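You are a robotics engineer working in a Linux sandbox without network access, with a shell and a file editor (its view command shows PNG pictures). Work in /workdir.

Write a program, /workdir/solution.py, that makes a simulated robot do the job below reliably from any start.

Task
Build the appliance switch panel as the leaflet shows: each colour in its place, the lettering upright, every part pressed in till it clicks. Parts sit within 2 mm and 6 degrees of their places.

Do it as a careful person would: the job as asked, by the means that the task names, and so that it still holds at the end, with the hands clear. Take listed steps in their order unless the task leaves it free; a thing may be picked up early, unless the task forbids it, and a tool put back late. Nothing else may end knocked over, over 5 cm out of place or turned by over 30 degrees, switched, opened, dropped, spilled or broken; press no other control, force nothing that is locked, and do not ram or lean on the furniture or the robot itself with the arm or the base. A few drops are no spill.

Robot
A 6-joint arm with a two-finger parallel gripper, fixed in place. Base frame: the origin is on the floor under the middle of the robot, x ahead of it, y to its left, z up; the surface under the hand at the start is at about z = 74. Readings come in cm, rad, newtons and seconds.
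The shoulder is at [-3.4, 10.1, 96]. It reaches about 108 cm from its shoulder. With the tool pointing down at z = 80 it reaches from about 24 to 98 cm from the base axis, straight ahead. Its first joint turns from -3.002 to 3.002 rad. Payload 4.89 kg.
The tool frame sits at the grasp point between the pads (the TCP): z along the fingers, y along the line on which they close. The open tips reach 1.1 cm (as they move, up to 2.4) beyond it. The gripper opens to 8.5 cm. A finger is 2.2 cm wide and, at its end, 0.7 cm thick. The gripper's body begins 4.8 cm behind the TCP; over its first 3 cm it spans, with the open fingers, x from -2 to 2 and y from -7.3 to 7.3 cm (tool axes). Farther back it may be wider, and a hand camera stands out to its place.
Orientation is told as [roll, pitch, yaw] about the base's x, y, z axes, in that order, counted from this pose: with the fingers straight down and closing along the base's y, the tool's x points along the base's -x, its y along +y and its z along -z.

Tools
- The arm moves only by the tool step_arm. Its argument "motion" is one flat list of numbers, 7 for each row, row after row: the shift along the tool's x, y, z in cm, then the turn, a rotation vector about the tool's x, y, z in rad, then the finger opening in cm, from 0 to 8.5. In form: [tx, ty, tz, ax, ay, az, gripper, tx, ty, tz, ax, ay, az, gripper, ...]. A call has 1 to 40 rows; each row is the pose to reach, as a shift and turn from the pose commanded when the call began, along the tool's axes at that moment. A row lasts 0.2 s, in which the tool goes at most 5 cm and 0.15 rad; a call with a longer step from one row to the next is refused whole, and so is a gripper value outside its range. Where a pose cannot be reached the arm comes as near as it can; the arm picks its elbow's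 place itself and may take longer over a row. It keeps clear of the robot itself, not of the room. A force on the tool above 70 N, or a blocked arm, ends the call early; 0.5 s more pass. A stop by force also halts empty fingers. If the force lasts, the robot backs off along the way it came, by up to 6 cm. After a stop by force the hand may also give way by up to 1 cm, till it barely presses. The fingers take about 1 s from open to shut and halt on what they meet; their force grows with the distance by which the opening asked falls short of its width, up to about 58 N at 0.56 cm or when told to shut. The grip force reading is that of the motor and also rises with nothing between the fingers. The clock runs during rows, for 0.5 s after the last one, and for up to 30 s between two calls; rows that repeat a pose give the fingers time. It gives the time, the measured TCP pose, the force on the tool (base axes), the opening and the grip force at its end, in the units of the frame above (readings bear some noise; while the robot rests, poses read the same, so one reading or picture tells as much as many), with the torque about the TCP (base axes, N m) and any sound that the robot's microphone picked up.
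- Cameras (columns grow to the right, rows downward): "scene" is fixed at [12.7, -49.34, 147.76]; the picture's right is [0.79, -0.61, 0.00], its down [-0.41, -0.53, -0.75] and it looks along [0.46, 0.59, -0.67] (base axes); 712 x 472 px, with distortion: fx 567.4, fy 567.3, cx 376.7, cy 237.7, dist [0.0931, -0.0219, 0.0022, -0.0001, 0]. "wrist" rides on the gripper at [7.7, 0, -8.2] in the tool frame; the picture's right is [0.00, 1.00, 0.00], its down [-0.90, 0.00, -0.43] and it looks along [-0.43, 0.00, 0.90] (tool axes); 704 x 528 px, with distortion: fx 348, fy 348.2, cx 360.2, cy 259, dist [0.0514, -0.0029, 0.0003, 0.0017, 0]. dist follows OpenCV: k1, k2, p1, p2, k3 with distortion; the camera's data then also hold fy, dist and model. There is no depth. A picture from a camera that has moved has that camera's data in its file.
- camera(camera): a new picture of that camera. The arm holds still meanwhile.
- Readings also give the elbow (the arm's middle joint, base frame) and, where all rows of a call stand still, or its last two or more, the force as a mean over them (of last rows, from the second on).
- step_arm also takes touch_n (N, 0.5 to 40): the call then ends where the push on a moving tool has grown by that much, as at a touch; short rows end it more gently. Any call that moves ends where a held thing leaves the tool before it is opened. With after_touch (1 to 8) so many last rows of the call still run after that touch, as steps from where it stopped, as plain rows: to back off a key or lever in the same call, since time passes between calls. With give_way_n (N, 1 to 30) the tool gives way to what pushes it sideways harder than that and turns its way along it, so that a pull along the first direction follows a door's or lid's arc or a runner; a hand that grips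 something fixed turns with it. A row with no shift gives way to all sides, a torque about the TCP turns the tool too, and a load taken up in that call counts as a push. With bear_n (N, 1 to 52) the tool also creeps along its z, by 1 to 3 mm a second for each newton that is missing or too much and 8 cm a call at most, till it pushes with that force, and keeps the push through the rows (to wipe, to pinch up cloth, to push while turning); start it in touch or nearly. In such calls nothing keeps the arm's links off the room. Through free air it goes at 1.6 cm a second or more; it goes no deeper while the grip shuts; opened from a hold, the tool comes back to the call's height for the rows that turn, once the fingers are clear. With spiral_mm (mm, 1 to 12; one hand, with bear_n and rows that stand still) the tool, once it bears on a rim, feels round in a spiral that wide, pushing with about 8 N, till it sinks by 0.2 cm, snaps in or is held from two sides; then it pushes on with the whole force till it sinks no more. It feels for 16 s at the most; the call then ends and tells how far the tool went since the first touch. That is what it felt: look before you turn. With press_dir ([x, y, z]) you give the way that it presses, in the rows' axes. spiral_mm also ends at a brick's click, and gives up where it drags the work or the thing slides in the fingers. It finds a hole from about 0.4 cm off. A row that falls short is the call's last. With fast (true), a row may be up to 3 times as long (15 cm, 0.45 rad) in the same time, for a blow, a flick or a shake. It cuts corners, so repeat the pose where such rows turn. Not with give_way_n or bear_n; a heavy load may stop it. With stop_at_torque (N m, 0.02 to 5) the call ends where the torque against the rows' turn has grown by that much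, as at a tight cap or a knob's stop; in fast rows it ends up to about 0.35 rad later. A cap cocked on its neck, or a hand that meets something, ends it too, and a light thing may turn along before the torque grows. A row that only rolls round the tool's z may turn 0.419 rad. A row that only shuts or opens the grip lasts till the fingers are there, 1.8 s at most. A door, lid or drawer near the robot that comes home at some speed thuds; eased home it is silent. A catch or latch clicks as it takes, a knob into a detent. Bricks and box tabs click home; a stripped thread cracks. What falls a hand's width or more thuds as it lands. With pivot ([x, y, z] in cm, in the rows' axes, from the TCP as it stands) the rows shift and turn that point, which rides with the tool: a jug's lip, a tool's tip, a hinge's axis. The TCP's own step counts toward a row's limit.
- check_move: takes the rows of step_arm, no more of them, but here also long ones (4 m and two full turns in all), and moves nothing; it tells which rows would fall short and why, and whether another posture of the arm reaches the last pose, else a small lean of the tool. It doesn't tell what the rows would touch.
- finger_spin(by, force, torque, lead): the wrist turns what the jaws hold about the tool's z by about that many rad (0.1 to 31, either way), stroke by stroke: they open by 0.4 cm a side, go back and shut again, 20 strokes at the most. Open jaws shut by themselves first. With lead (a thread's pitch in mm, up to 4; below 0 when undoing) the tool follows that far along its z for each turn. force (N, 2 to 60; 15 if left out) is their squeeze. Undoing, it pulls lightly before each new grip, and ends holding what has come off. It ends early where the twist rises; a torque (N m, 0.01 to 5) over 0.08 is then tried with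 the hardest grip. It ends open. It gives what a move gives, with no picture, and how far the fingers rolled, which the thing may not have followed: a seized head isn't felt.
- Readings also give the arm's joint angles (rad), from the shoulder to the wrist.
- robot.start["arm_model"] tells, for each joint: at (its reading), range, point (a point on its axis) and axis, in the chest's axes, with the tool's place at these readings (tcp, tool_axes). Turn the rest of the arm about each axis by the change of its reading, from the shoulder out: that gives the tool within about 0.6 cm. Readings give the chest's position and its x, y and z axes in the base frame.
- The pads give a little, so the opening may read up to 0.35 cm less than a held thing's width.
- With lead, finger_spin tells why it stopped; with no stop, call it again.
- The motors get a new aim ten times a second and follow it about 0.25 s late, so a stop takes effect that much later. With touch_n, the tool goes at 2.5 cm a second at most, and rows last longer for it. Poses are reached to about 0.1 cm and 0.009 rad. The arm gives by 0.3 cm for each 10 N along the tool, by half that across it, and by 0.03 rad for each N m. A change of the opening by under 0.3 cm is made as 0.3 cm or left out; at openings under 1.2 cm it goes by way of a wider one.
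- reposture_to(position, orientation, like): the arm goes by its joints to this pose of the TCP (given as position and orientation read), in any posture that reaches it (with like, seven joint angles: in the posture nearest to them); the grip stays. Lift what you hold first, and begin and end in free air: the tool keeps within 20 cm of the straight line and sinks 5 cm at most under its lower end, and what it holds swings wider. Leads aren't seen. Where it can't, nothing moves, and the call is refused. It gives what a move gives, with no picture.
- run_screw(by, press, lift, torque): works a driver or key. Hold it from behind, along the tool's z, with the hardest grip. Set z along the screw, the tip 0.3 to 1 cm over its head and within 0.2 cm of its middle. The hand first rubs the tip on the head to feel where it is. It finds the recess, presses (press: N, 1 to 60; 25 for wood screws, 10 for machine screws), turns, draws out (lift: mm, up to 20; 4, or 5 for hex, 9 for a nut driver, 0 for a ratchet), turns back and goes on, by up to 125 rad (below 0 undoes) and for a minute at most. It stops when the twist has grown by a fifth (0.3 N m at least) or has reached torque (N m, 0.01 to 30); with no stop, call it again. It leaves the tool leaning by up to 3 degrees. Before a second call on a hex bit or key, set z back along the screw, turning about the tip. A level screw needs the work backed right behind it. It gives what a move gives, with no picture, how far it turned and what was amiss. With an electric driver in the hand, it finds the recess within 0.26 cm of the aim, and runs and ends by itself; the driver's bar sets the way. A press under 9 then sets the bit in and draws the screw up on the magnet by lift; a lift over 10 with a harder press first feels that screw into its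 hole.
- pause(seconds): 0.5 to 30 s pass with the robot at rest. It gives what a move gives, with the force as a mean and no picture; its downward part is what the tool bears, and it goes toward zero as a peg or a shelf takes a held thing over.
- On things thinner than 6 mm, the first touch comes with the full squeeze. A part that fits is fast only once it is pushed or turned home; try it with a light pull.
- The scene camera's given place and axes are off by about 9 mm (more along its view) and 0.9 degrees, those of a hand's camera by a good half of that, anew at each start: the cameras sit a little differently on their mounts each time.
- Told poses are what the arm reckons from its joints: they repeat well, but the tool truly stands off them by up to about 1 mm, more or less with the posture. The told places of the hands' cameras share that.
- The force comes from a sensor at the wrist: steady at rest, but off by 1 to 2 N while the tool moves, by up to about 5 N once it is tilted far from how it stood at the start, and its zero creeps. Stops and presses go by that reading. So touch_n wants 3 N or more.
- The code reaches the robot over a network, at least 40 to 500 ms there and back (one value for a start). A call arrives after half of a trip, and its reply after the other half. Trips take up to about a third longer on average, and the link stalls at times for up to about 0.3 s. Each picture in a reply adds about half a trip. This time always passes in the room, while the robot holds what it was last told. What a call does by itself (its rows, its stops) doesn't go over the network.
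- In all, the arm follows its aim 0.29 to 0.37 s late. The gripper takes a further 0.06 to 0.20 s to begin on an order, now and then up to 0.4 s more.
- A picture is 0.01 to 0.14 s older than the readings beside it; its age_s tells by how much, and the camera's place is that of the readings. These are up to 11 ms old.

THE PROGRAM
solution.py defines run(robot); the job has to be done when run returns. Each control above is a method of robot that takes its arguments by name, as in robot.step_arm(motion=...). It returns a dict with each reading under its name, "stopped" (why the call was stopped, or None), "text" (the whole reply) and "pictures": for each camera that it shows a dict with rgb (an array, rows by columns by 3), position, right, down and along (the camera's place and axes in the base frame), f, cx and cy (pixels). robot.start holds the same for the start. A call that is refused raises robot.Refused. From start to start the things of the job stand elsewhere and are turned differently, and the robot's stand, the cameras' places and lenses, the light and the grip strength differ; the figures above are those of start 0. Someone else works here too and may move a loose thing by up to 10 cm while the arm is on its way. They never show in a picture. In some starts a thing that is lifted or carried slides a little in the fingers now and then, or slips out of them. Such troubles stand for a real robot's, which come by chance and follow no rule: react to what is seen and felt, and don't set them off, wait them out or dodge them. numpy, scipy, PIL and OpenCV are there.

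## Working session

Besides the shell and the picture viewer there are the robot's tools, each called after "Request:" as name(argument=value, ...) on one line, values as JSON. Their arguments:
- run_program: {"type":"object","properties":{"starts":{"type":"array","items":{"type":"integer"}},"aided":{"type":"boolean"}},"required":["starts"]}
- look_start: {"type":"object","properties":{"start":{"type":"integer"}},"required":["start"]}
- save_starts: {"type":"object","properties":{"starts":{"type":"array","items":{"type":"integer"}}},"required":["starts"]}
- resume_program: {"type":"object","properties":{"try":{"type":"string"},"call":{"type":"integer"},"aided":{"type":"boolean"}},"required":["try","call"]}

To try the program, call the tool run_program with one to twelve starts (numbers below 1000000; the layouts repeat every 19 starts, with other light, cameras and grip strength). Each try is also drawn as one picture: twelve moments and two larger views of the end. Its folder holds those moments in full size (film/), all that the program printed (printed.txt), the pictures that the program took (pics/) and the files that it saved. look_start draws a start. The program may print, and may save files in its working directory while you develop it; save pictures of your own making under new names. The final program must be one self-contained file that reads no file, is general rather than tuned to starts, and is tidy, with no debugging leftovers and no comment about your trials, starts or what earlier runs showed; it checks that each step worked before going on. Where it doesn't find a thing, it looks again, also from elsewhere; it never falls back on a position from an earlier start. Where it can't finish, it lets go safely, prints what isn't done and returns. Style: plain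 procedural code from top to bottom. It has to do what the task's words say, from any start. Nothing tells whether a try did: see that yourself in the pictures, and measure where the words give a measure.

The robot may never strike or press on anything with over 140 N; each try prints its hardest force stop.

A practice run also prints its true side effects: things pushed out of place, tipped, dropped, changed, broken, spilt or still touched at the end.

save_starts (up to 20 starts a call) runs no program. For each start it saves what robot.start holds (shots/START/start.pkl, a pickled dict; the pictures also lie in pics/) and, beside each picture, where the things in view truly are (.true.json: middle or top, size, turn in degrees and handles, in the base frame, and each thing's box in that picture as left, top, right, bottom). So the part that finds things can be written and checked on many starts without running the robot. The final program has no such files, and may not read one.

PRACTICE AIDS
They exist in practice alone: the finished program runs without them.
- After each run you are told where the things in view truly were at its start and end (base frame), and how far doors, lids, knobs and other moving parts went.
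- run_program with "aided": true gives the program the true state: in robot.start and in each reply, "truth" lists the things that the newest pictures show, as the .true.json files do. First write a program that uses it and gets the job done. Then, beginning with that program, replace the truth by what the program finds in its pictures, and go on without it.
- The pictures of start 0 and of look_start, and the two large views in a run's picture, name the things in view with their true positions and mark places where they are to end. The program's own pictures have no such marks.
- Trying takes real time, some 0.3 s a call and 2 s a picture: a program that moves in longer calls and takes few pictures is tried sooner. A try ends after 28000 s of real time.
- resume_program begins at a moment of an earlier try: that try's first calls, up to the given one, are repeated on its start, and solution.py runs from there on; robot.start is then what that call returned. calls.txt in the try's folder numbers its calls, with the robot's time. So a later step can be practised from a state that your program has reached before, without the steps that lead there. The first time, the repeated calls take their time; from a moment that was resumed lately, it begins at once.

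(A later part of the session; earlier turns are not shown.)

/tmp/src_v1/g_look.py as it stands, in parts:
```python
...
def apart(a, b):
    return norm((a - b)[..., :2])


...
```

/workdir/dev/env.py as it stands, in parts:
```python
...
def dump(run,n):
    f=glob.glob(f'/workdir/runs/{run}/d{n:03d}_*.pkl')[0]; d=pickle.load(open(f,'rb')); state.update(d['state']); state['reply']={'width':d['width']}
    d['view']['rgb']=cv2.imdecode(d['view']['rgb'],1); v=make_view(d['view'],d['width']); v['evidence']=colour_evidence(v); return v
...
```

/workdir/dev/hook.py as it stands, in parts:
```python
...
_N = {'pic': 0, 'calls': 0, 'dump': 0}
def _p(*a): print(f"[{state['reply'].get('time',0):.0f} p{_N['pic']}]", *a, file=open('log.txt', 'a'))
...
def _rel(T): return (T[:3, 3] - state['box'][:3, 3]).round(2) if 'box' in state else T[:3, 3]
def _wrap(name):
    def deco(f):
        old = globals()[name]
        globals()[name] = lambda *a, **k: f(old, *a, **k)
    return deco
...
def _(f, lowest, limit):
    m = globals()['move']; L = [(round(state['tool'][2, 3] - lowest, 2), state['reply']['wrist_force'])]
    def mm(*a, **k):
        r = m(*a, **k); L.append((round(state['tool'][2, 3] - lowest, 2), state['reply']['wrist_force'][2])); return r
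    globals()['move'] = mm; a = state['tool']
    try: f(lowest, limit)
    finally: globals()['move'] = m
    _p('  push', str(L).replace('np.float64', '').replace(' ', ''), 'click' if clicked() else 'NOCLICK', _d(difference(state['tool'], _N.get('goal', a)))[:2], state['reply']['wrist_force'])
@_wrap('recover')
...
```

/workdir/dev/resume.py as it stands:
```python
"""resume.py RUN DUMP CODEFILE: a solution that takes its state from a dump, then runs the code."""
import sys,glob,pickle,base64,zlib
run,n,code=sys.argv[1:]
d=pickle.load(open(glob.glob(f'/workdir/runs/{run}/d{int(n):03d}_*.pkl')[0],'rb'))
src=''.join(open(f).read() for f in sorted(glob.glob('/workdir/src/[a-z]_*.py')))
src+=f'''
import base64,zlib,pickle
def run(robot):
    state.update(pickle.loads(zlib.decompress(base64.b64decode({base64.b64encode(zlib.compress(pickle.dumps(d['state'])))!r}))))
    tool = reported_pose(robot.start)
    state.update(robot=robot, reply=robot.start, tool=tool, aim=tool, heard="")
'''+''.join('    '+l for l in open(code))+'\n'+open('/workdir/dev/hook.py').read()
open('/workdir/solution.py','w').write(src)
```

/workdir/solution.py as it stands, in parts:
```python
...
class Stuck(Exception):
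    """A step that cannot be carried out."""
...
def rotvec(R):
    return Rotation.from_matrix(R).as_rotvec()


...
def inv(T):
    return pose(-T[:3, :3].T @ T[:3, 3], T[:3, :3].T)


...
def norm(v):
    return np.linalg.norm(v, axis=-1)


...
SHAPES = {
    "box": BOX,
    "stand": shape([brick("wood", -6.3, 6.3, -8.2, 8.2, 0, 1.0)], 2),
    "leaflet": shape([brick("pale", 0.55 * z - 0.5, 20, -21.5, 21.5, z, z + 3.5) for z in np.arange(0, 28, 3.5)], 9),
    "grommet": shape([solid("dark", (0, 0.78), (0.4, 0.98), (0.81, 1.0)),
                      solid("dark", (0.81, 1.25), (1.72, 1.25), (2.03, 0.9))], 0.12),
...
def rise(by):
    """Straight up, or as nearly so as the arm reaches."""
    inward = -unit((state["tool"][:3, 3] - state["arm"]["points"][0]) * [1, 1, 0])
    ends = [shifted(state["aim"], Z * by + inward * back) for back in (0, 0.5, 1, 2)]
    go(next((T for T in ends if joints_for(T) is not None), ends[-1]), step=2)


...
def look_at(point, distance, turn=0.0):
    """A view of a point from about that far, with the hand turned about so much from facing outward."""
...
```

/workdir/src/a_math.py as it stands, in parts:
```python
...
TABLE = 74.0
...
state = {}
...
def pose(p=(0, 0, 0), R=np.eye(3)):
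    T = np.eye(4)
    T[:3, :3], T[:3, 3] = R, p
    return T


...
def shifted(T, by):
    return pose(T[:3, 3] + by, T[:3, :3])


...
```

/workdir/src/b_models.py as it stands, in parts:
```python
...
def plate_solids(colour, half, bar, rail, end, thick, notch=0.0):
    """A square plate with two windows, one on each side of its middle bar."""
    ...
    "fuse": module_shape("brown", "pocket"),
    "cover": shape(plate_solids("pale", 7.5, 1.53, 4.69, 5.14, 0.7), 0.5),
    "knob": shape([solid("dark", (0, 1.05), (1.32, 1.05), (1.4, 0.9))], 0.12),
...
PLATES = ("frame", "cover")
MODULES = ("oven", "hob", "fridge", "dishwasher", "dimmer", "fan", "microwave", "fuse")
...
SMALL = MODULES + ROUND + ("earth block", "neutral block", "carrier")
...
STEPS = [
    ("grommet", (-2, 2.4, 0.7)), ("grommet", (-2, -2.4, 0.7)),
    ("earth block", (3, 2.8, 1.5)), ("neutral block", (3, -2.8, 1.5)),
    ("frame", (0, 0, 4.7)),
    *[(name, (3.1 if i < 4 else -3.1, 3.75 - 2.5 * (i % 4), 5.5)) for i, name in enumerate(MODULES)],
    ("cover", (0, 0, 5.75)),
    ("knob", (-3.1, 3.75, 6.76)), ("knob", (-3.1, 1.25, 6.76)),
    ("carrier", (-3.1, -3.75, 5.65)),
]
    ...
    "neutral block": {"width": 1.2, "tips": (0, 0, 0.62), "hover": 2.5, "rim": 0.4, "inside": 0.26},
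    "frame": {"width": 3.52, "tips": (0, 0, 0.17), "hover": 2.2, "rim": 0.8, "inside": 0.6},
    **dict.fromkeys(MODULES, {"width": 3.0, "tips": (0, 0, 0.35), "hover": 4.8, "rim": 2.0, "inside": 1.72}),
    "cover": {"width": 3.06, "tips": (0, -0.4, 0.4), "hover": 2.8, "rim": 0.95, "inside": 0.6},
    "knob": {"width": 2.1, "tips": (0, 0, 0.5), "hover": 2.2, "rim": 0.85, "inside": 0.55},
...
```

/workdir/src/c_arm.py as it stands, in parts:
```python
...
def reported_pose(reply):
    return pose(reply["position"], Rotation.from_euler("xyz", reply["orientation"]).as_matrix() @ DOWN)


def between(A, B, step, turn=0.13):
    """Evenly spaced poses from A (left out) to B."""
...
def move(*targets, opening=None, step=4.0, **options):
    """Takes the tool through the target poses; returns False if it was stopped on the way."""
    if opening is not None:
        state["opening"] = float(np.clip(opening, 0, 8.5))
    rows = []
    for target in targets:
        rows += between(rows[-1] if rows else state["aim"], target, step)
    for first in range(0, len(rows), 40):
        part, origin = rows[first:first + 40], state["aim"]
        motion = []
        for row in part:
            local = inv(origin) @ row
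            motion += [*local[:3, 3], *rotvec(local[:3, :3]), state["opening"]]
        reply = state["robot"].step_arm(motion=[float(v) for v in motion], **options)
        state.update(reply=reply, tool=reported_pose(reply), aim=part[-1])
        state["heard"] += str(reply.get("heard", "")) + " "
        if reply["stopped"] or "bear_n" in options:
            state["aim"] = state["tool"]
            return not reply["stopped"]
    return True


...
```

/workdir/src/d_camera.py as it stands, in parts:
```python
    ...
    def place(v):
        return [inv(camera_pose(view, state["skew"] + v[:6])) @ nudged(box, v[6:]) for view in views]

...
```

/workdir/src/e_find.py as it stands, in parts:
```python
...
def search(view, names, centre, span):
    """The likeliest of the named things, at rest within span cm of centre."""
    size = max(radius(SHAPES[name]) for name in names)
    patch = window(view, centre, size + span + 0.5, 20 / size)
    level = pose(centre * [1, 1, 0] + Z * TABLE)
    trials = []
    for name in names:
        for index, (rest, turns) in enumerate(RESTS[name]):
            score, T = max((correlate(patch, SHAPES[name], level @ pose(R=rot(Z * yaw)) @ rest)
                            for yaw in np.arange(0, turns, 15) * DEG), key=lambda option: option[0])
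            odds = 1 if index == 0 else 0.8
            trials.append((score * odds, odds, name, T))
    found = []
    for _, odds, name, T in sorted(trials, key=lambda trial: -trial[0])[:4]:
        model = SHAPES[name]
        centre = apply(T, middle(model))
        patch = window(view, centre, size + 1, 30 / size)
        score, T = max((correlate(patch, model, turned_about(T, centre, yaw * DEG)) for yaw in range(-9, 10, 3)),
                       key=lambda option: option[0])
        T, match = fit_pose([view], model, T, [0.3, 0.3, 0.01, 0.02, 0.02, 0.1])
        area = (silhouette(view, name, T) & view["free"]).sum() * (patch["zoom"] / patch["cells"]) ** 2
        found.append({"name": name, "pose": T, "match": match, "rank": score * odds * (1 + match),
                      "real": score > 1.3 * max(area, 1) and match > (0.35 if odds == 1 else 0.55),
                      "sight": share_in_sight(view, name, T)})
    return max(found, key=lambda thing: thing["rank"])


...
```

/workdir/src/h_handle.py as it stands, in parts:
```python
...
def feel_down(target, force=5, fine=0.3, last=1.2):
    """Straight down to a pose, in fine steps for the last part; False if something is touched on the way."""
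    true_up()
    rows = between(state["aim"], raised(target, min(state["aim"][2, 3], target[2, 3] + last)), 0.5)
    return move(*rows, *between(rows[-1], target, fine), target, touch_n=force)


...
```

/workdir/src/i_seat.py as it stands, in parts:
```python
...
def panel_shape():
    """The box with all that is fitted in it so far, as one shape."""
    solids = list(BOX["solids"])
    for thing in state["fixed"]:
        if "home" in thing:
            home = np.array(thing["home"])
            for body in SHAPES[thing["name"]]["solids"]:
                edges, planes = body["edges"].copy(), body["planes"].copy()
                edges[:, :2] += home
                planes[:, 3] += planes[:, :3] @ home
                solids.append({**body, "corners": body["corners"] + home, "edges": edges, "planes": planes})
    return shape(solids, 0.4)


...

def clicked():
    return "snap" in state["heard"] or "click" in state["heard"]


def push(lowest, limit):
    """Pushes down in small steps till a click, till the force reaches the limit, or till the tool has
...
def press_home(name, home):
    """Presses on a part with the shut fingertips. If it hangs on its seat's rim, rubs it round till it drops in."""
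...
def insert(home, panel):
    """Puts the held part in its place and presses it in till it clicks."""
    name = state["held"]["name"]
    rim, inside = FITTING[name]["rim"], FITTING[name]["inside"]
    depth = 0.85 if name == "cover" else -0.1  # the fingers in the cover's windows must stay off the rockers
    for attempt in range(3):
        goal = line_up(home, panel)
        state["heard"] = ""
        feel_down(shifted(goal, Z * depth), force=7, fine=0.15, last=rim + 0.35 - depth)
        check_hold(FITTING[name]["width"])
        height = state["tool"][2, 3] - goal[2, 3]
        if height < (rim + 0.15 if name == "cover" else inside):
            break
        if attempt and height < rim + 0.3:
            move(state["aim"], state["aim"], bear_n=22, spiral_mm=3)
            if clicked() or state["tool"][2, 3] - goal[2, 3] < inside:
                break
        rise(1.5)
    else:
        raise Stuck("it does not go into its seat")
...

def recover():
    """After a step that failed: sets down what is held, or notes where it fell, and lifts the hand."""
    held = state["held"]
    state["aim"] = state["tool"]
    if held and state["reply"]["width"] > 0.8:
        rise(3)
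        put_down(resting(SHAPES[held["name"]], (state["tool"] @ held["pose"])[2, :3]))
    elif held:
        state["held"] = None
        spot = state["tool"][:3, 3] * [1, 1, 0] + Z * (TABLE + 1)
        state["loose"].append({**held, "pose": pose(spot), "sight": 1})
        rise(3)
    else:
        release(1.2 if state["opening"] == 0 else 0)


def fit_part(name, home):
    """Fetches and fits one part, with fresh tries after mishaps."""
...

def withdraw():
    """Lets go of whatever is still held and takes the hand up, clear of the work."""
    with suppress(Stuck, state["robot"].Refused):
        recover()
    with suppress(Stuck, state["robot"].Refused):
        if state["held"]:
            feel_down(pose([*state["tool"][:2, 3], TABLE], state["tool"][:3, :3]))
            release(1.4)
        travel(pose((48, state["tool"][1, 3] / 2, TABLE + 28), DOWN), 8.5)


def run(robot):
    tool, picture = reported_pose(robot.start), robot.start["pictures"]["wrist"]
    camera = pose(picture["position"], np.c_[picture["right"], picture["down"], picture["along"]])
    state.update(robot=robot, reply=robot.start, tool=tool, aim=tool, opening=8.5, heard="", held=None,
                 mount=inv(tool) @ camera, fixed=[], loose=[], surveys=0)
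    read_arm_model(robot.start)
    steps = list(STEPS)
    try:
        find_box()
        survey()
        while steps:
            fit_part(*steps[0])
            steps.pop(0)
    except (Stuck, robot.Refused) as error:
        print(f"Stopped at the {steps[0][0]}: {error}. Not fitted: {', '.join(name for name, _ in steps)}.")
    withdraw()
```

View /workdir/runs/017_start32/film.png

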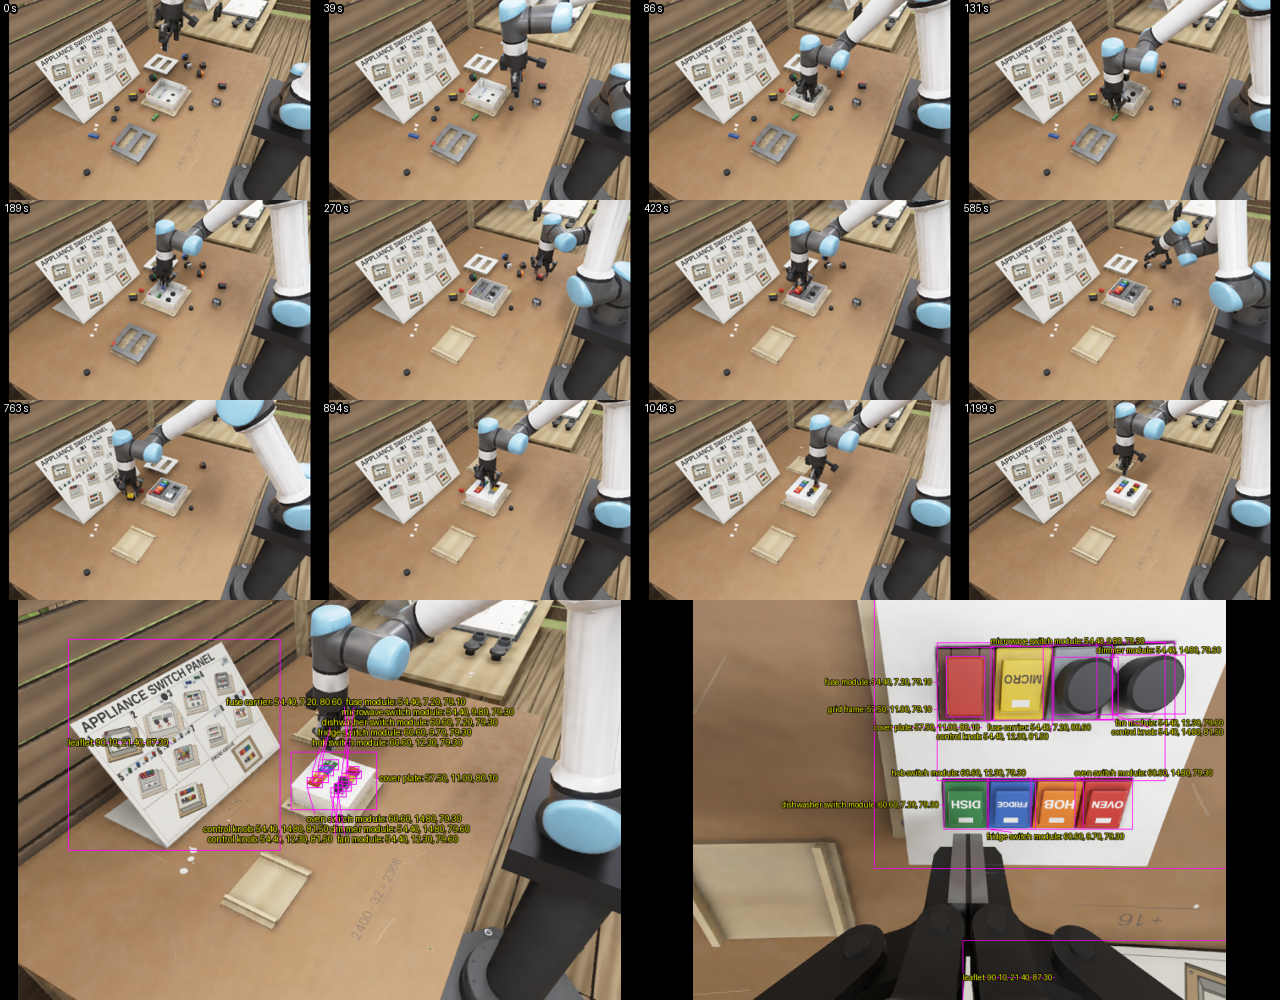

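```bash
cd /workdir && sed -i "s/L.append((round(state\['tool'\]\[2, 3\] - lowest, 2), state\['reply'\]\['wrist_force'\]\[2\]))/L.append((round(state['tool'][2, 3] - lowest, 2), *state['reply']['wrist_force']))/" dev/hook.py && cat > /tmp/code.py <<'E'
state.update(held=None, opening=8.5, loose=[])
for i in (7, 11, 14, 11, 14, 13, 14, 6, 13, 11, 14, 16, 15, 13):
    name, home = STEPS[i]
    state['heard'] = ''; _p('PRESS', name, home); press_home(name, home); _p('HEARD', state['heard'].replace('None', '').split())
E
ls runs/016_start32/*.pkl | tail -1; python dev/resume.py 016_start32 84 /tmp/code.py
```

```text
runs/016_start32/d085_view.pkl
```

Request:
resume_program(try="016_start32", call=482, aided=true)

```text
start 32: the program ran to its end; ended at 1217 s after 133 calls; force stops 0; side effects: none; picture: runs/018_start32/film.png
truly, at the start (base frame, cm): cable grommet middle [71.3, 34.7, 75.0], turned -127.0 degrees; cable grommet middle [74.0, 29.1, 75.0], turned 69.0 degrees; earth terminal block middle [56.0, 25.0, 74.7], turned -96.0 degrees; neutral terminal block middle [72.9, 45.8, 74.7], turned -168.0 degrees; grid frame middle [56.5, 41.0, 75.6], turned -90.0 degrees; oven switch module middle [36.4, -10.4, 75.2], turned 115.0 degrees; hob switch module middle [50.2, -14.2, 75.2], turned 28.0 degrees; fridge switch module middle [64.6, -25.7, 75.2], turned -172.0 degrees; dishwasher switch module middle [71.1, 1.2, 75.2], turned 59.0 degrees; dimmer module middle [59.0, -18.1, 75.2], turned -20.0 degrees; fan module middle [34.9, 3.2, 75.2], turned -91.0 degrees; microwave switch module middle [71.8, 19.2, 75.2], turned 126.0 degrees; fuse module middle [52.0, -22.4, 75.2], turned -146.0 degrees; cover plate middle [73.5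, -12.0, 75.6], turned -90.0 degrees; fuse carrier middle [71.1, 12.9, 74.9], turned 88.0 degrees; control knob middle [44.1, 12.0, 74.7], turned -64.0 degrees
truly, at the end (base frame, cm): grid frame middle [57.5, 11.0, 79.1], turned -90.0 degrees; oven switch module middle [60.6, 14.8, 79.3], turned -90.0 degrees; hob switch module middle [60.6, 12.3, 79.3], turned -91.0 degrees; fridge switch module middle [60.6, 9.7, 79.3], turned -90.0 degrees; dishwasher switch module middle [60.6, 7.2, 79.3], turned -90.0 degrees; dimmer module middle [54.4, 14.8, 79.6], turned -90.0 degrees; fan module middle [54.4, 12.3, 79.6], turned -90.0 degrees; microwave switch module middle [54.4, 9.8, 79.3], turned -90.0 degrees; fuse module middle [54.4, 7.2, 79.1], turned -90.0 degrees; cover plate middle [57.5, 11.0, 80.1], turned -90.0 degrees; fuse carrier middle [54.4, 7.2, 80.6], turned 90.0 degrees; control knob middle [54.4, 14.8, 81.5], turned 16.0 degrees; control knob middle [54.4, 12.3, 81.5], turned 166.0 degrees; leaflet middle [90.1, 21.4, 87.3], turned -92.0 degrees
```

```bash
cd /workdir && grep -v touch runs/018_start32/log.txt | sed 's/(\(\-\?[0-9.]*\))/\1/g' | cut -c1-260
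```

```text
[1005 p0] PRESS fridge (3.1, -1.25, 5.5)
[1018 p0]   push [(0.36,[0.2,0.5,0.3]),(0.34,-1.6,0.6,7.1),(0.33,-4.2,0.6,16.7),(0.32,-6.1,-1.1,23.6),(0.36,-0.6,0.3,3.3)] click [ 0.01 -0.05] [-0.6, 0.3, 3.3]
[1019 p0] HEARD ['snap']
[1019 p0] PRESS microwave (-3.1, -1.25, 5.5)
[1036 p0]   push [(0.4,[0.2,0.2,0.6]),(0.38,-1.5,0.1,7.4),(0.36,-4.2,0.1,17.8),(0.35,-5.7,0.5,25.7),(0.32,-8.3,0.4,35.9),(0.31,-10.1,0.6,43.9),(0.31,-11.8,0.9,51.2),(0.3,-13.9,1.0,61.6),(0.37,-0.3,-0.1,2.9)] NOCLICK [0.01 0.01] [-0.3, -0.1, 2.9]
[1037 p0] HEARD []
[1037 p0] PRESS knob (-3.1, 3.75, 6.76)
[1048 p0]     move pop None F [-9.9, -0.4, 42.7] w 0.0 [-3.07  3.71 10.49]
[1052 p0]   push [(0.31,[0.3,0.2,0.4]),(0.29,-1.6,-0.1,7.2),(0.27,-4.1,0.0,17.2),(0.24,-5.9,-0.2,24.9),(0.23,-7.8,-0.1,32.7),(0.21,-9.9,-0.4,42.7),(0.2,-11.7,-0.5,50.2),(0.19,-13.2,-0.2,58.0),(0.27,-0.6,0.1,2.9)] NOCLICK [ 0.02 -0.02] [-0.6, 0.1, 2.9]
[1054 p0] HEARD ['pop']
[1054 p0] PRESS microwave (-3.1, -1.25, 5.5)
[1065 p0]   push [(0.36,[0.3,0.3,0.9]),(0.35,-1.5,0.4,7.8),(0.33,-4.3,0.5,18.3),(0.33,-6.5,0.6,26.1),(0.37,0.1,0.2,1.1)] click [-0.01  0.  ] [0.1, 0.2, 1.1]
[1066 p0] HEARD ['snap']
[1066 p0] PRESS knob (-3.1, 3.75, 6.76)
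[1077 p0]     move pop None F [-10.2, -0.2, 42.9] w 0.0 [-3.07  3.73 10.51]
[1081 p0]   push [(0.32,[0.1,0.1,0.4]),(0.3,-1.8,-0.1,7.2),(0.28,-4.3,-0.1,17.3),(0.26,-6.2,-0.3,25.2),(0.25,-7.9,-0.3,32.7),(0.23,-10.2,-0.2,42.9),(0.22,-12.0,-0.4,50.3),(0.21,-13.6,-0.5,58.0),(0.29,-0.7,0.3,3.4)] NOCLICK [0.03 0.01] [-0.7, 0.3, 3.4]
[1082 p0] HEARD ['pop']
[1082 p0] PRESS cover (0, 0, 5.75)
[1093 p0]   push [(0.31,[-0.1,0.4,0.4]),(0.3,-2.2,0.7,7.3),(0.3,-4.7,0.6,17.5),(0.31,-7.1,0.7,25.2),(0.32,0.0,0.5,0.6)] click [-0.01  0.  ] [0.0, 0.5, 0.6]
[1094 p0] HEARD ['snap']
[1094 p0] PRESS knob (-3.1, 3.75, 6.76)
[1106 p0]     move pop None F [-10.4, -0.1, 43.0] w 0.0 [-3.06  3.72 10.54]
[1110 p0]   push [(0.32,[-0.2,0.4,0.3]),(0.3,-1.8,0.2,7.1),(0.28,-4.4,0.1,17.5),(0.29,-6.3,0.0,25.0),(0.28,-8.0,-0.2,32.9),(0.26,-10.4,-0.1,43.0),(0.25,-12.0,-0.2,50.5),(0.24,-13.7,-0.1,57.8),(0.33,-0.5,0.6,1.2)] NOCLICK [ 0.   -0.03] [-0.5, 0.6, 1.2]
[1111 p0] HEARD ['pop']
[1111 p0] PRESS hob (3.1, 1.25, 5.5)
[1122 p0]   push [(0.37,[0.4,0.0,1.1]),(0.35,-1.4,-0.1,7.6),(0.33,-3.8,0.1,17.3),(0.32,-5.6,-0.1,24.7),(0.37,-0.1,0.0,1.7)] click [0. 0.] [-0.1, 0.0, 1.7]
[1123 p0] HEARD ['snap']
[1123 p0] PRESS cover (0, 0, 5.75)
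[1137 p0]   push [(0.32,[-0.3,0.7,0.6]),(0.31,-2.5,0.8,7.7),(0.31,-5.0,0.9,17.6),(0.31,-6.9,1.0,25.2),(0.3,-9.4,1.4,35.1),(0.3,-11.3,1.2,42.5),(0.29,-13.6,1.3,52.3),(0.32,-0.4,0.8,0.6)] NOCLICK [0. 0.] [-0.4, 0.8, 0.6]
[1138 p0] HEARD []
[1138 p0] PRESS microwave (-3.1, -1.25, 5.5)
[1154 p0]   push [(0.38,[0.2,0.5,0.7]),(0.37,-1.4,0.6,7.5),(0.35,-4.0,0.9,17.9),(0.34,-6.0,1.0,25.7),(0.33,-8.3,0.9,36.1),(0.32,-10.2,1.1,44.1),(0.32,-11.8,1.3,51.7),(0.31,-14.1,1.2,61.6),(0.38,-0.4,0.4,3.2)] NOCLICK [0. 0.] [-0.4, 0.4, 3.2]
[1155 p0] HEARD []
[1155 p0] PRESS knob (-3.1, 3.75, 6.76)
[1167 p0]     move pop None F [-10.2, -0.3, 43.5] w 0.0 [-3.04  3.77 10.52]
[1171 p0]   push [(0.31,[-0.2,0.3,1.0]),(0.29,-1.8,0.3,7.8),(0.27,-4.0,0.0,18.2),(0.27,-6.2,0.1,25.5),(0.26,-7.9,-0.1,33.4),(0.24,-10.2,-0.3,43.5),(0.23,-11.8,-0.5,50.8),(0.22,-13.4,0.0,58.5),(0.31,-0.3,0.6,2.0)] NOCLICK [0.01 0.  ] [-0.3, 0.6, 2.0]
[1172 p0] HEARD ['pop']
[1172 p0] PRESS carrier (-3.1, -3.75, 5.65)
[1188 p0]   push [(0.36,[-0.2,0.7,0.7]),(0.35,-2.0,0.8,7.8),(0.34,-4.7,1.2,18.0),(0.33,-6.4,1.2,25.7),(0.31,-8.9,1.7,35.7),(0.29,-10.8,1.8,43.3),(0.28,-12.4,1.9,51.0),(0.27,-14.7,2.5,61.3),(0.33,-1.4,0.4,3.5)] NOCLICK [0.04 0.01] [-1.4, 0.4, 3.5]
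[1189 p0] HEARD []
[1189 p0] PRESS knob (-3.1, 1.25, 6.76)
[1204 p0]   push [(0.33,[-0.6,0.5,0.4]),(0.31,-2.2,0.6,7.3),(0.28,-4.4,0.6,17.3),(0.25,-6.2,0.7,25.2),(0.24,-8.0,0.7,33.0),(0.22,-10.4,0.7,42.9),(0.21,-12.3,0.6,50.7),(0.2,-13.8,0.9,58.2),(0.29,-1.2,0.3,3.4)] NOCLICK [0.02 0.  ] [-1.2, 0.3, 3.4]
[1206 p0] HEARD []
[1206 p0] PRESS cover (0, 0, 5.75)
[1216 p0]   push [(0.3,[0.4,0.5,0.6]),(0.29,-2.6,0.6,10.2),(0.29,-4.3,0.6,17.9),(0.3,-7.2,0.9,25.6),(0.31,0.4,0.8,0.6)] click [-0.03  0.  ] [0.4, 0.8, 0.6]
[1217 p0] HEARD ['snap']
[1217 p0] END calls 133 real 235 cpu 1 None
```

```bash
cd /workdir && cp -r src /tmp/src_v2 && python - <<'E'
import re
def sub(f,a,b):
    s=open(f).read(); assert s.count(a)==1,(f,a,s.count(a)); open(f,'w').write(s.replace(a,b))
f='src/b_models.py'
sub(f,'plate_solids("pale", 7.5, 1.53, 4.69, 5.14, 0.7)','plate_solids("pale", 7.5, 1.53, 4.69, 5.14, 0.8)')
sub(f,'''    *[(name, (3.1 if i < 4 else -3.1, 3.75 - 2.5 * (i % 4), 5.5)) for i, name in enumerate(MODULES)],
    ("cover", (0, 0, 5.75)),
    ("knob", (-3.1, 3.75, 6.76)), ("knob", (-3.1, 1.25, 6.76)),
    ("carrier", (-3.1, -3.75, 5.65)),''','''    *[(name, (3.12 if i < 4 else -3.1, 3.8 - 2.533 * (i % 4), 5.5)) for i, name in enumerate(MODULES)],
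    ("cover", (0, 0, 5.67)),
    ("knob", (-3.1, 3.8, 6.76)), ("knob", (-3.1, 1.27, 6.76)),
    ("carrier", (-3.1, -3.8, 5.65)),''')
sub(f,'"hover": 2.2, "rim": 0.8, "inside": 0.6},','"hover": 2.2, "rim": 0.8, "inside": 0.36},')
sub(f,'"tips": (0, -0.4, 0.4), "hover": 2.8, "rim": 0.95, "inside": 0.6}','"tips": (0, -0.4, 0.3), "hover": 2.9, "rim": 1.0, "inside": 0.33}')
sub(f,'"rim": 2.0, "inside": 1.72','"rim": 2.0, "inside": 1.78')
sub('src/e_find.py','level = pose(centre * [1, 1, 0] + Z * TABLE)','level = pose([*centre[:2], state["box"][2, 3]])')
f='src/c_arm.py'
sub(f,'''        state["heard"] += str(reply.get("heard", "")) + " "
''','''        heard = str(reply.get("heard", ""))
        state["clicked"] |= "snap" in heard or "click" in heard
        state["pops"] += heard.count("pop")
''')
f='src/i_seat.py'
s=open(f).read()
s=s.replace('''def clicked():
    return "snap" in state["heard"] or "click" in state["heard"]


''','').replace('clicked()','state["clicked"]').replace('state["heard"] = ""','state["clicked"] = False').replace('heard="", held=None,','clicked=False, pops=0, held=None,')
open(f,'w').write(s)
sub(f,'''    depth = 0.85 if name == "cover" else -0.1  # the fingers in the cover's windows must stay off the rockers
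''','''    if name == "cover":  # the fingers in its windows come down on the rockers, so it is let go there
        inside = rim + 0.25
''')
sub(f,'feel_down(shifted(goal, Z * depth), force=7, fine=0.15, last=rim + 0.35 - depth)','feel_down(shifted(goal, -0.1 * Z), force=7, fine=0.15, last=rim + 0.45)')
sub(f,'if height < (rim + 0.15 if name == "cover" else inside):','if height < inside:')
sub(f,'''def recover():''','''def refasten():
    """A push on one part can pop another, mostly the frame, out of its seat. Presses on the parts that
    lie open, plates first, till a click has answered each pop."""
    fitted = [thing for thing in reversed(state["fixed"]) if "home" in thing]
    on_top = [thing for index, thing in enumerate(fitted) if all(
        later["name"] in SMALL and apart(place(later), place(thing)) > 1 or later["name"] == "cover"
        and thing["name"] in MODULES for later in fitted[:index])]
    plates = [thing for thing in on_top if thing["name"] in PLATES]
    for thing in plates + [thing for thing in on_top if thing["name"] in SMALL] + plates:
        if state["pops"]:
            state["clicked"] = False
            press_home(thing["name"], thing["home"])
            state["pops"] -= state["clicked"]


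def recover():''')
E
sed -i "s/'click' if clicked() else/'click' if state['clicked'] else/; s/L.append((round(state\['tool'\]\[2, 3\] - lowest, 2), \*state\['reply'\]\['wrist_force'\]))/L.append((round(state['tool'][2, 3] - lowest, 2), state['reply']['wrist_force'][2]))/" dev/hook.py; sed -i 's/aim=tool, heard="")/aim=tool, clicked=False, pops=0)/' dev/resume.py
grep -h -A1 "STEP" runs/016_start*/printed.txt >/dev/null; python - <<'E'
import glob,re,collections
T=collections.defaultdict(list)
for f in glob.glob('/workdir/runs/016_start*/printed.txt'):
    st=None
    for l in open(f):
        m=re.search(r'STEP (.*)',l)
        if m: st=m.group(1)
        m=re.search(r'push \[\(\(([-\d.]+)\)',l)
        if m: T[st].append(float(m.group(1)))
for k,v in T.items(): print(k,sorted(v))
E
grep -h "SLID\|left the\|RECOVER held [a-z]" runs/016_start*/printed.txt | grep -v "knob\|grommet" | cut -c1-200 | head -30
```

```text
grommet [0.23, 0.24, 0.24, 0.25, 0.25, 0.25, 0.25, 0.26, 0.26, 0.26, 0.26, 0.26, 0.27, 0.27, 0.27, 0.27, 0.28, 0.28, 0.29, 0.3, 0.31, 0.31, 0.37, 0.37]
earth block [0.21, 0.22, 0.25, 0.27, 0.28, 0.28, 0.28, 0.29, 0.29, 0.31, 0.31, 0.31]
neutral block [0.24, 0.24, 0.25, 0.25, 0.25, 0.26, 0.28, 0.29, 0.31, 0.31, 0.35, 0.37]
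frame [0.04, 0.1, 0.14, 0.15, 0.17, 0.18, 0.19, 0.2, 0.29, 0.36, 0.36, 0.39, 0.39, 0.4, 0.41, 0.7, 0.72, 0.76]
oven [1.21, 1.27, 1.31, 1.46, 1.5, 1.51, 1.52, 1.54, 1.55, 1.55, 1.56]
hob [0.81, 1.24, 1.28, 1.42, 1.46, 1.48, 1.55, 1.56, 1.56, 1.58, 1.58]
fridge [1.23, 1.47, 1.52, 1.54, 1.54, 1.57, 1.57, 1.57, 1.58, 1.6, 1.6]
dishwasher [0.77, 1.24, 1.46, 1.48, 1.5, 1.51, 1.52, 1.54, 1.55, 1.55, 1.61]
dimmer [1.2, 1.21, 1.43, 1.46, 1.47, 1.51, 1.52, 1.53, 1.58, 1.59, 1.74]
fan [1.22, 1.25, 1.46, 1.53, 1.54, 1.54, 1.54, 1.56, 1.58, 1.69, 1.77]
microwave [1.44, 1.47, 1.48, 1.49, 1.49, 1.52, 1.53, 1.54, 1.54, 1.56, 1.6]
fuse [1.26, 1.42, 1.45, 1.47, 1.51, 1.51, 1.54, 1.56, 1.59, 1.6, 1.83]
cover [0.38, 0.38, 0.41, 0.41, 0.41, 0.42, 0.42, 0.44, 0.45, 0.47, 0.49]
knob [0.03, 0.06, 0.06, 0.09, 0.17, 0.18, 0.19, 0.2, 0.2, 0.21, 0.21, 0.21, 0.22, 0.22, 0.23, 0.24, 0.24, 0.25, 0.26, 0.27, 0.28, 0.36]
carrier [0.17, 0.72, 0.84, 0.85, 0.88, 0.88, 0.9, 0.91, 0.92, 0.94, 0.97]
[198 p29]     move None stopped in row 5: the held thing left the tool; the commanded pose is now the measured one F [0.1, 0.2, 0.4] w 0.0 [-0.55 17.46  9.59]
[198 p29]     SLID frame [-8.37  0.14  6.13] tilt 6 call 2 at [-0.55 17.46  9.59] w 0.0
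[198 p29]  STUCK stopped in row 5: the held thing left the tool; the commanded pose is now the measured one ['fit_part', 'insert', 'line_up', 'travel', 'go']
[198 p29]  RECOVER held frame 0.0 [-0.55 17.46  9.59]
[264 p42]     SLID frame [-0.01 -0.01 -0.45] tilt 3 call 9 at [ 0.07 -0.03  7.11] w 3.51
[328 p46]  RECOVER held oven 3.0 [ 2.9   3.85 13.1 ]
[696 p69]     move None stopped in row 21: the held thing left the tool; the commanded pose is now the measured one F [-0.5, -0.5, 0.4] w 0.0 [ -8.36 -10.47  12.34]
[696 p69]     SLID fan [ 0.97 -3.17  8.41] tilt 87 call 2 at [ -8.36 -10.47  12.34] w 0.0
[696 p69]  STUCK stopped in row 21: the held thing left the tool; the commanded pose is now the measured one ['fit_part', 'insert', 'line_up', 'travel', 'go']
[696 p69]  RECOVER held fan 0.0 [ -8.36 -10.47  12.34]
[183 p29]     move None stopped in row 6: the held thing left the tool; the commanded pose is now the measured one F [0.0, 0.1, -0.1] w 0.0 [-0.4  13.21  9.71]
[183 p29]     SLID frame [-7.53 -0.01  5.64] tilt 6 call 2 at [-0.4  13.21  9.71] w 0.0
[183 p29]  STUCK stopped in row 6: the held thing left the tool; the commanded pose is now the measured one ['fit_part', 'insert', 'line_up', 'travel', 'go']
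[183 p29]  RECOVER held frame 0.0 [-0.4  13.21  9.71]
[565 p57]     SLID fan [0.04 0.02 0.39] tilt 0 call 2 at [-3.15  1.3  13.02] w 3.0
[565 p58]  RECOVER held fan 3.0 [-3.15  1.3  13.02]
[241 p32]     SLID frame [-0.04  0.02 -0.54] tilt 3 call 10 at [ 0.11 -0.04  6.95] w 3.52
[778 p68]     move None stopped in row 1: the held thing left the tool; the commanded pose is now the measured one F [-0.3, 0.6, 2.0] w 0.0 [ 16.01 -23.39   4.35]
[778 p68]  STUCK stopped in row 1: the held thing left the tool; the commanded pose is now the measured one ['fit_part', 'fetch', 'pick', 'go']
[436 p38]     SLID hob [-0.7  -1.59  1.8 ] tilt 90 call 3 at [ -2.96 -18.05   4.97] w 0.0
[436 p38]  RECOVER held hob 0.0 [ -2.96 -18.05   4.97]
[244 p31]     SLID oven [ 0.17 -0.02  0.19] tilt 1 call 3 at [-18.53 -16.29   3.6 ] w 4.2
[267 p33]     SLID oven [ 0.02 -0.06  0.45] tilt 0 call 2 at [ 3.1   3.79 13.15] w 3.01
[267 p34]  RECOVER held oven 3.01 [ 3.1   3.79 13.15]
[256 p31]     SLID frame [ 0.04  0.02 -0.28] tilt 0 call 8 at [0.02 0.06 6.94] w 3.53
[142 p24]     SLID earth block [0.02 0.04 0.23] tilt 0 call 3 at [3.03 2.77 4.94] w 1.19
[274 p35]     move None stopped in row 3: the held thing left the tool; the commanded pose is now the measured one F [-0.3, 0.3, -0.6] w 0.0 [-16.45 -24.75  11.01]
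[274 p35]     SLID oven [ 2.88 -0.62  6.7 ] tilt 87 call 2 at [-16.45 -24.75  11.01] w 0.0
[274 p35]  STUCK stopped in row 3: the held thing left the tool; the commanded pose is now the measured one ['fit_part', 'insert', 'line_up', 'travel', 'go']
[274 p35]  RECOVER held oven 0.0 [-16.45 -24.75  11.01]
```

```bash
cd /workdir && python - <<'E'
def sub(f,a,b):
    s=open(f).read(); assert s.count(a)==1,(f,a,s.count(a)); open(f,'w').write(s.replace(a,b))
sub('src/c_arm.py','''        state["clicked"] |= "snap" in heard or "click" in heard
        state["pops"] += heard.count("pop")
''','''        state["clicked"] |= "snap" in heard or "click" in heard
        state["latched"] += heard.count("snap") - heard.count("pop")
''')
f='src/i_seat.py'
s=open(f).read()
a=s.index('def refasten():'); b=s.index('def recover():')
s=s[:a]+'''def fitted():
    return [thing for thing in state["fixed"] if "home" in thing]


def refasten():
    """A push on a knob can pop the frame out of its seat. While a pop has not been answered by a click,
    presses on the uppermost plate and on the latest part."""
    plate = [thing for thing in fitted() if thing["name"] in PLATES][-1:]
    for thing in plate + fitted()[-1:] + plate:
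        if state["latched"] < len(fitted()):
            state["clicked"] = False
            press_home(thing["name"], thing["home"])


'''+s[b:]
s=s.replace('pops=0','latched=0').replace('''    for thing in state["fixed"]:
        if "home" in thing:
            home = np.array(thing["home"])
            for body in SHAPES[thing["name"]]["solids"]:
                edges, planes = body["edges"].copy(), body["planes"].copy()
                edges[:, :2] += home
                planes[:, 3] += planes[:, :3] @ home
                solids.append({**body, "corners": body["corners"] + home, "edges": edges, "planes": planes})
''','''    for thing in fitted():
        home = np.array(thing["home"])
        for body in SHAPES[thing["name"]]["solids"]:
            edges, planes = body["edges"].copy(), body["planes"].copy()
            edges[:, :2] += home
            planes[:, 3] += planes[:, :3] @ home
            solids.append({**body, "corners": body["corners"] + home, "edges": edges, "planes": planes})
''').replace('''            fit_part(*steps[0])
            steps.pop(0)
''','''            fit_part(*steps[0])
            steps.pop(0)
            with suppress(Stuck, robot.Refused):
                refasten()
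''').replace('''    withdraw()
''','''    if state["latched"] < len(fitted()):
        print("A part was heard to pop out of its seat and has not clicked in again.")
    withdraw()
''')
open(f,'w').write(s)
E
sed -i 's/pops=0)/latched=len([t for t in state["fixed"] if "home" in t]))/' dev/resume.py
cat > dev/chaos.py <<'E'


# ======== chaos: drops parts on purpose
_C = dict(armed=False, rng=None, count=0)
def _drop(rows, k):
    origin, motion, w = state['aim'], [], state['reply']['width']
    for i, row in enumerate(rows[:k + 2]):
        local = inv(origin) @ row
        motion += [*local[:3, 3], *rotvec(local[:3, :3]), state['opening'] if i < k else min(8.5, w + 1.2)]
    reply = state['robot'].step_arm(motion=[float(v) for v in motion])
    state.update(reply=reply, tool=reported_pose(reply), aim=reported_pose(reply))
    _C['armed'] = False
    move(state['aim'], opening=0)
    state['reply'] = {**state['reply'], 'stopped': 'CHAOS'}
@_wrap('move')
def _(f, *targets, **k):
    h = state['held']
    if _C['armed'] and h and 'look' in h and len(targets) > 2 and 'touch_n' not in k and apart(targets[-1][:3, 3], state['box'][:3, 3]) < 6:
        rows = []
        for t in targets: rows += between(rows[-1] if rows else state['aim'], t, 4.0)
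        near = [i for i, r in enumerate(rows[:38]) if apart(r[:3, 3], state['box'][:3, 3]) < _C['radius'] + 6 * (h['name'] in PLATES)]
        far = [i for i in near if apart(rows[i][:3, 3], targets[-1][:3, 3]) > 1.5] + near[-1:]
        if far:
            _drop(rows, max(0, _C['rng'].choice(far) - 1)); _C['count'] += 1
            _p(' CHAOS', h['name'], _rel(state['tool'])); _C['after'](h); return False
    return f(*targets, **k)
E
cat > dev/chaos1.py <<'E'
class _Skip(Exception): pass
def _after(h):
    state['held'] = None; spot = state['tool'][:3, 3].copy(); spot[2] = TABLE + 4; state['aim'] = state['tool']; rise(3)
    meta = dict(name=h['name'], spot=spot, was=state['tool'] @ h['pose'], pics=[])
    for turn in (0, 1.3, -1.3): look_at(spot, 30, turn); meta['pics'].append(_N['pic'])
    old = [place(t) for t in state['loose'] + fitted() if t['name'] == h['name']] + _C.setdefault('left', [])
    key = {'earth block': 'earth', 'neutral block': 'neutral', 'fuse': 'fuse module'}.get(h['name'], h['name'])
    c = [t for t in _N['truth'] if key in t['name'] and all(norm(t['centre'] - o) > 0.7 for o in old)]
    t = min(c, key=lambda t: apart(np.array(t['centre']), spot), default=None); meta['true'] = t
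    _p(' LANDED', t and (np.array(t['centre']) - state['box'][:3, 3], t['yaw'], t['tilt']))
    if t:
        c = np.array(t['centre'])
        for turn in (0.3, -1.3): look_at(c, 27 if h['name'] in PLATES else 20, turn); meta['pics'].append(_N['pic'])
    _pk.dump(meta, open(f"drop{_C['count']}.pkl", 'wb'))
    if t and np.abs(c - state['box'][:3, 3])[:2].max() < 11 + 8 * (h['name'] in PLATES):
        _C['left'].append(c); raise _Skip()
    state['held'] = h
@_wrap('fit_part')
def _(f, name, home):
    if _C['rng'] is None:
        seed = int(abs(state['robot'].start['position'][0] * 100 + state['robot'].start['pictures']['wrist']['f'] * 10))
        _C.update(rng=np.random.default_rng(seed), radius=10, after=_after, step=0)
        _C['first'] = _C['rng'].choice([0, 0, 2, 4, 4, 4, 5, 6, 8, 9, 11, 13, 13, 13, 14, 14, 14]); _p('FIRST', _C['first'])
    _C['armed'] = _C['step'] >= _C['first']; _C['step'] += 1
    try: f(name, home)
    except _Skip:
        if name in PLATES or len(_C['left']) >= 3: raise Stuck('enough')
        state['latched'] = 99
E
cat src/[a-z]_*.py dev/hook.py dev/chaos.py dev/chaos1.py > solution.py; python -m py_compile solution.py
```

```text
(no output)
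```

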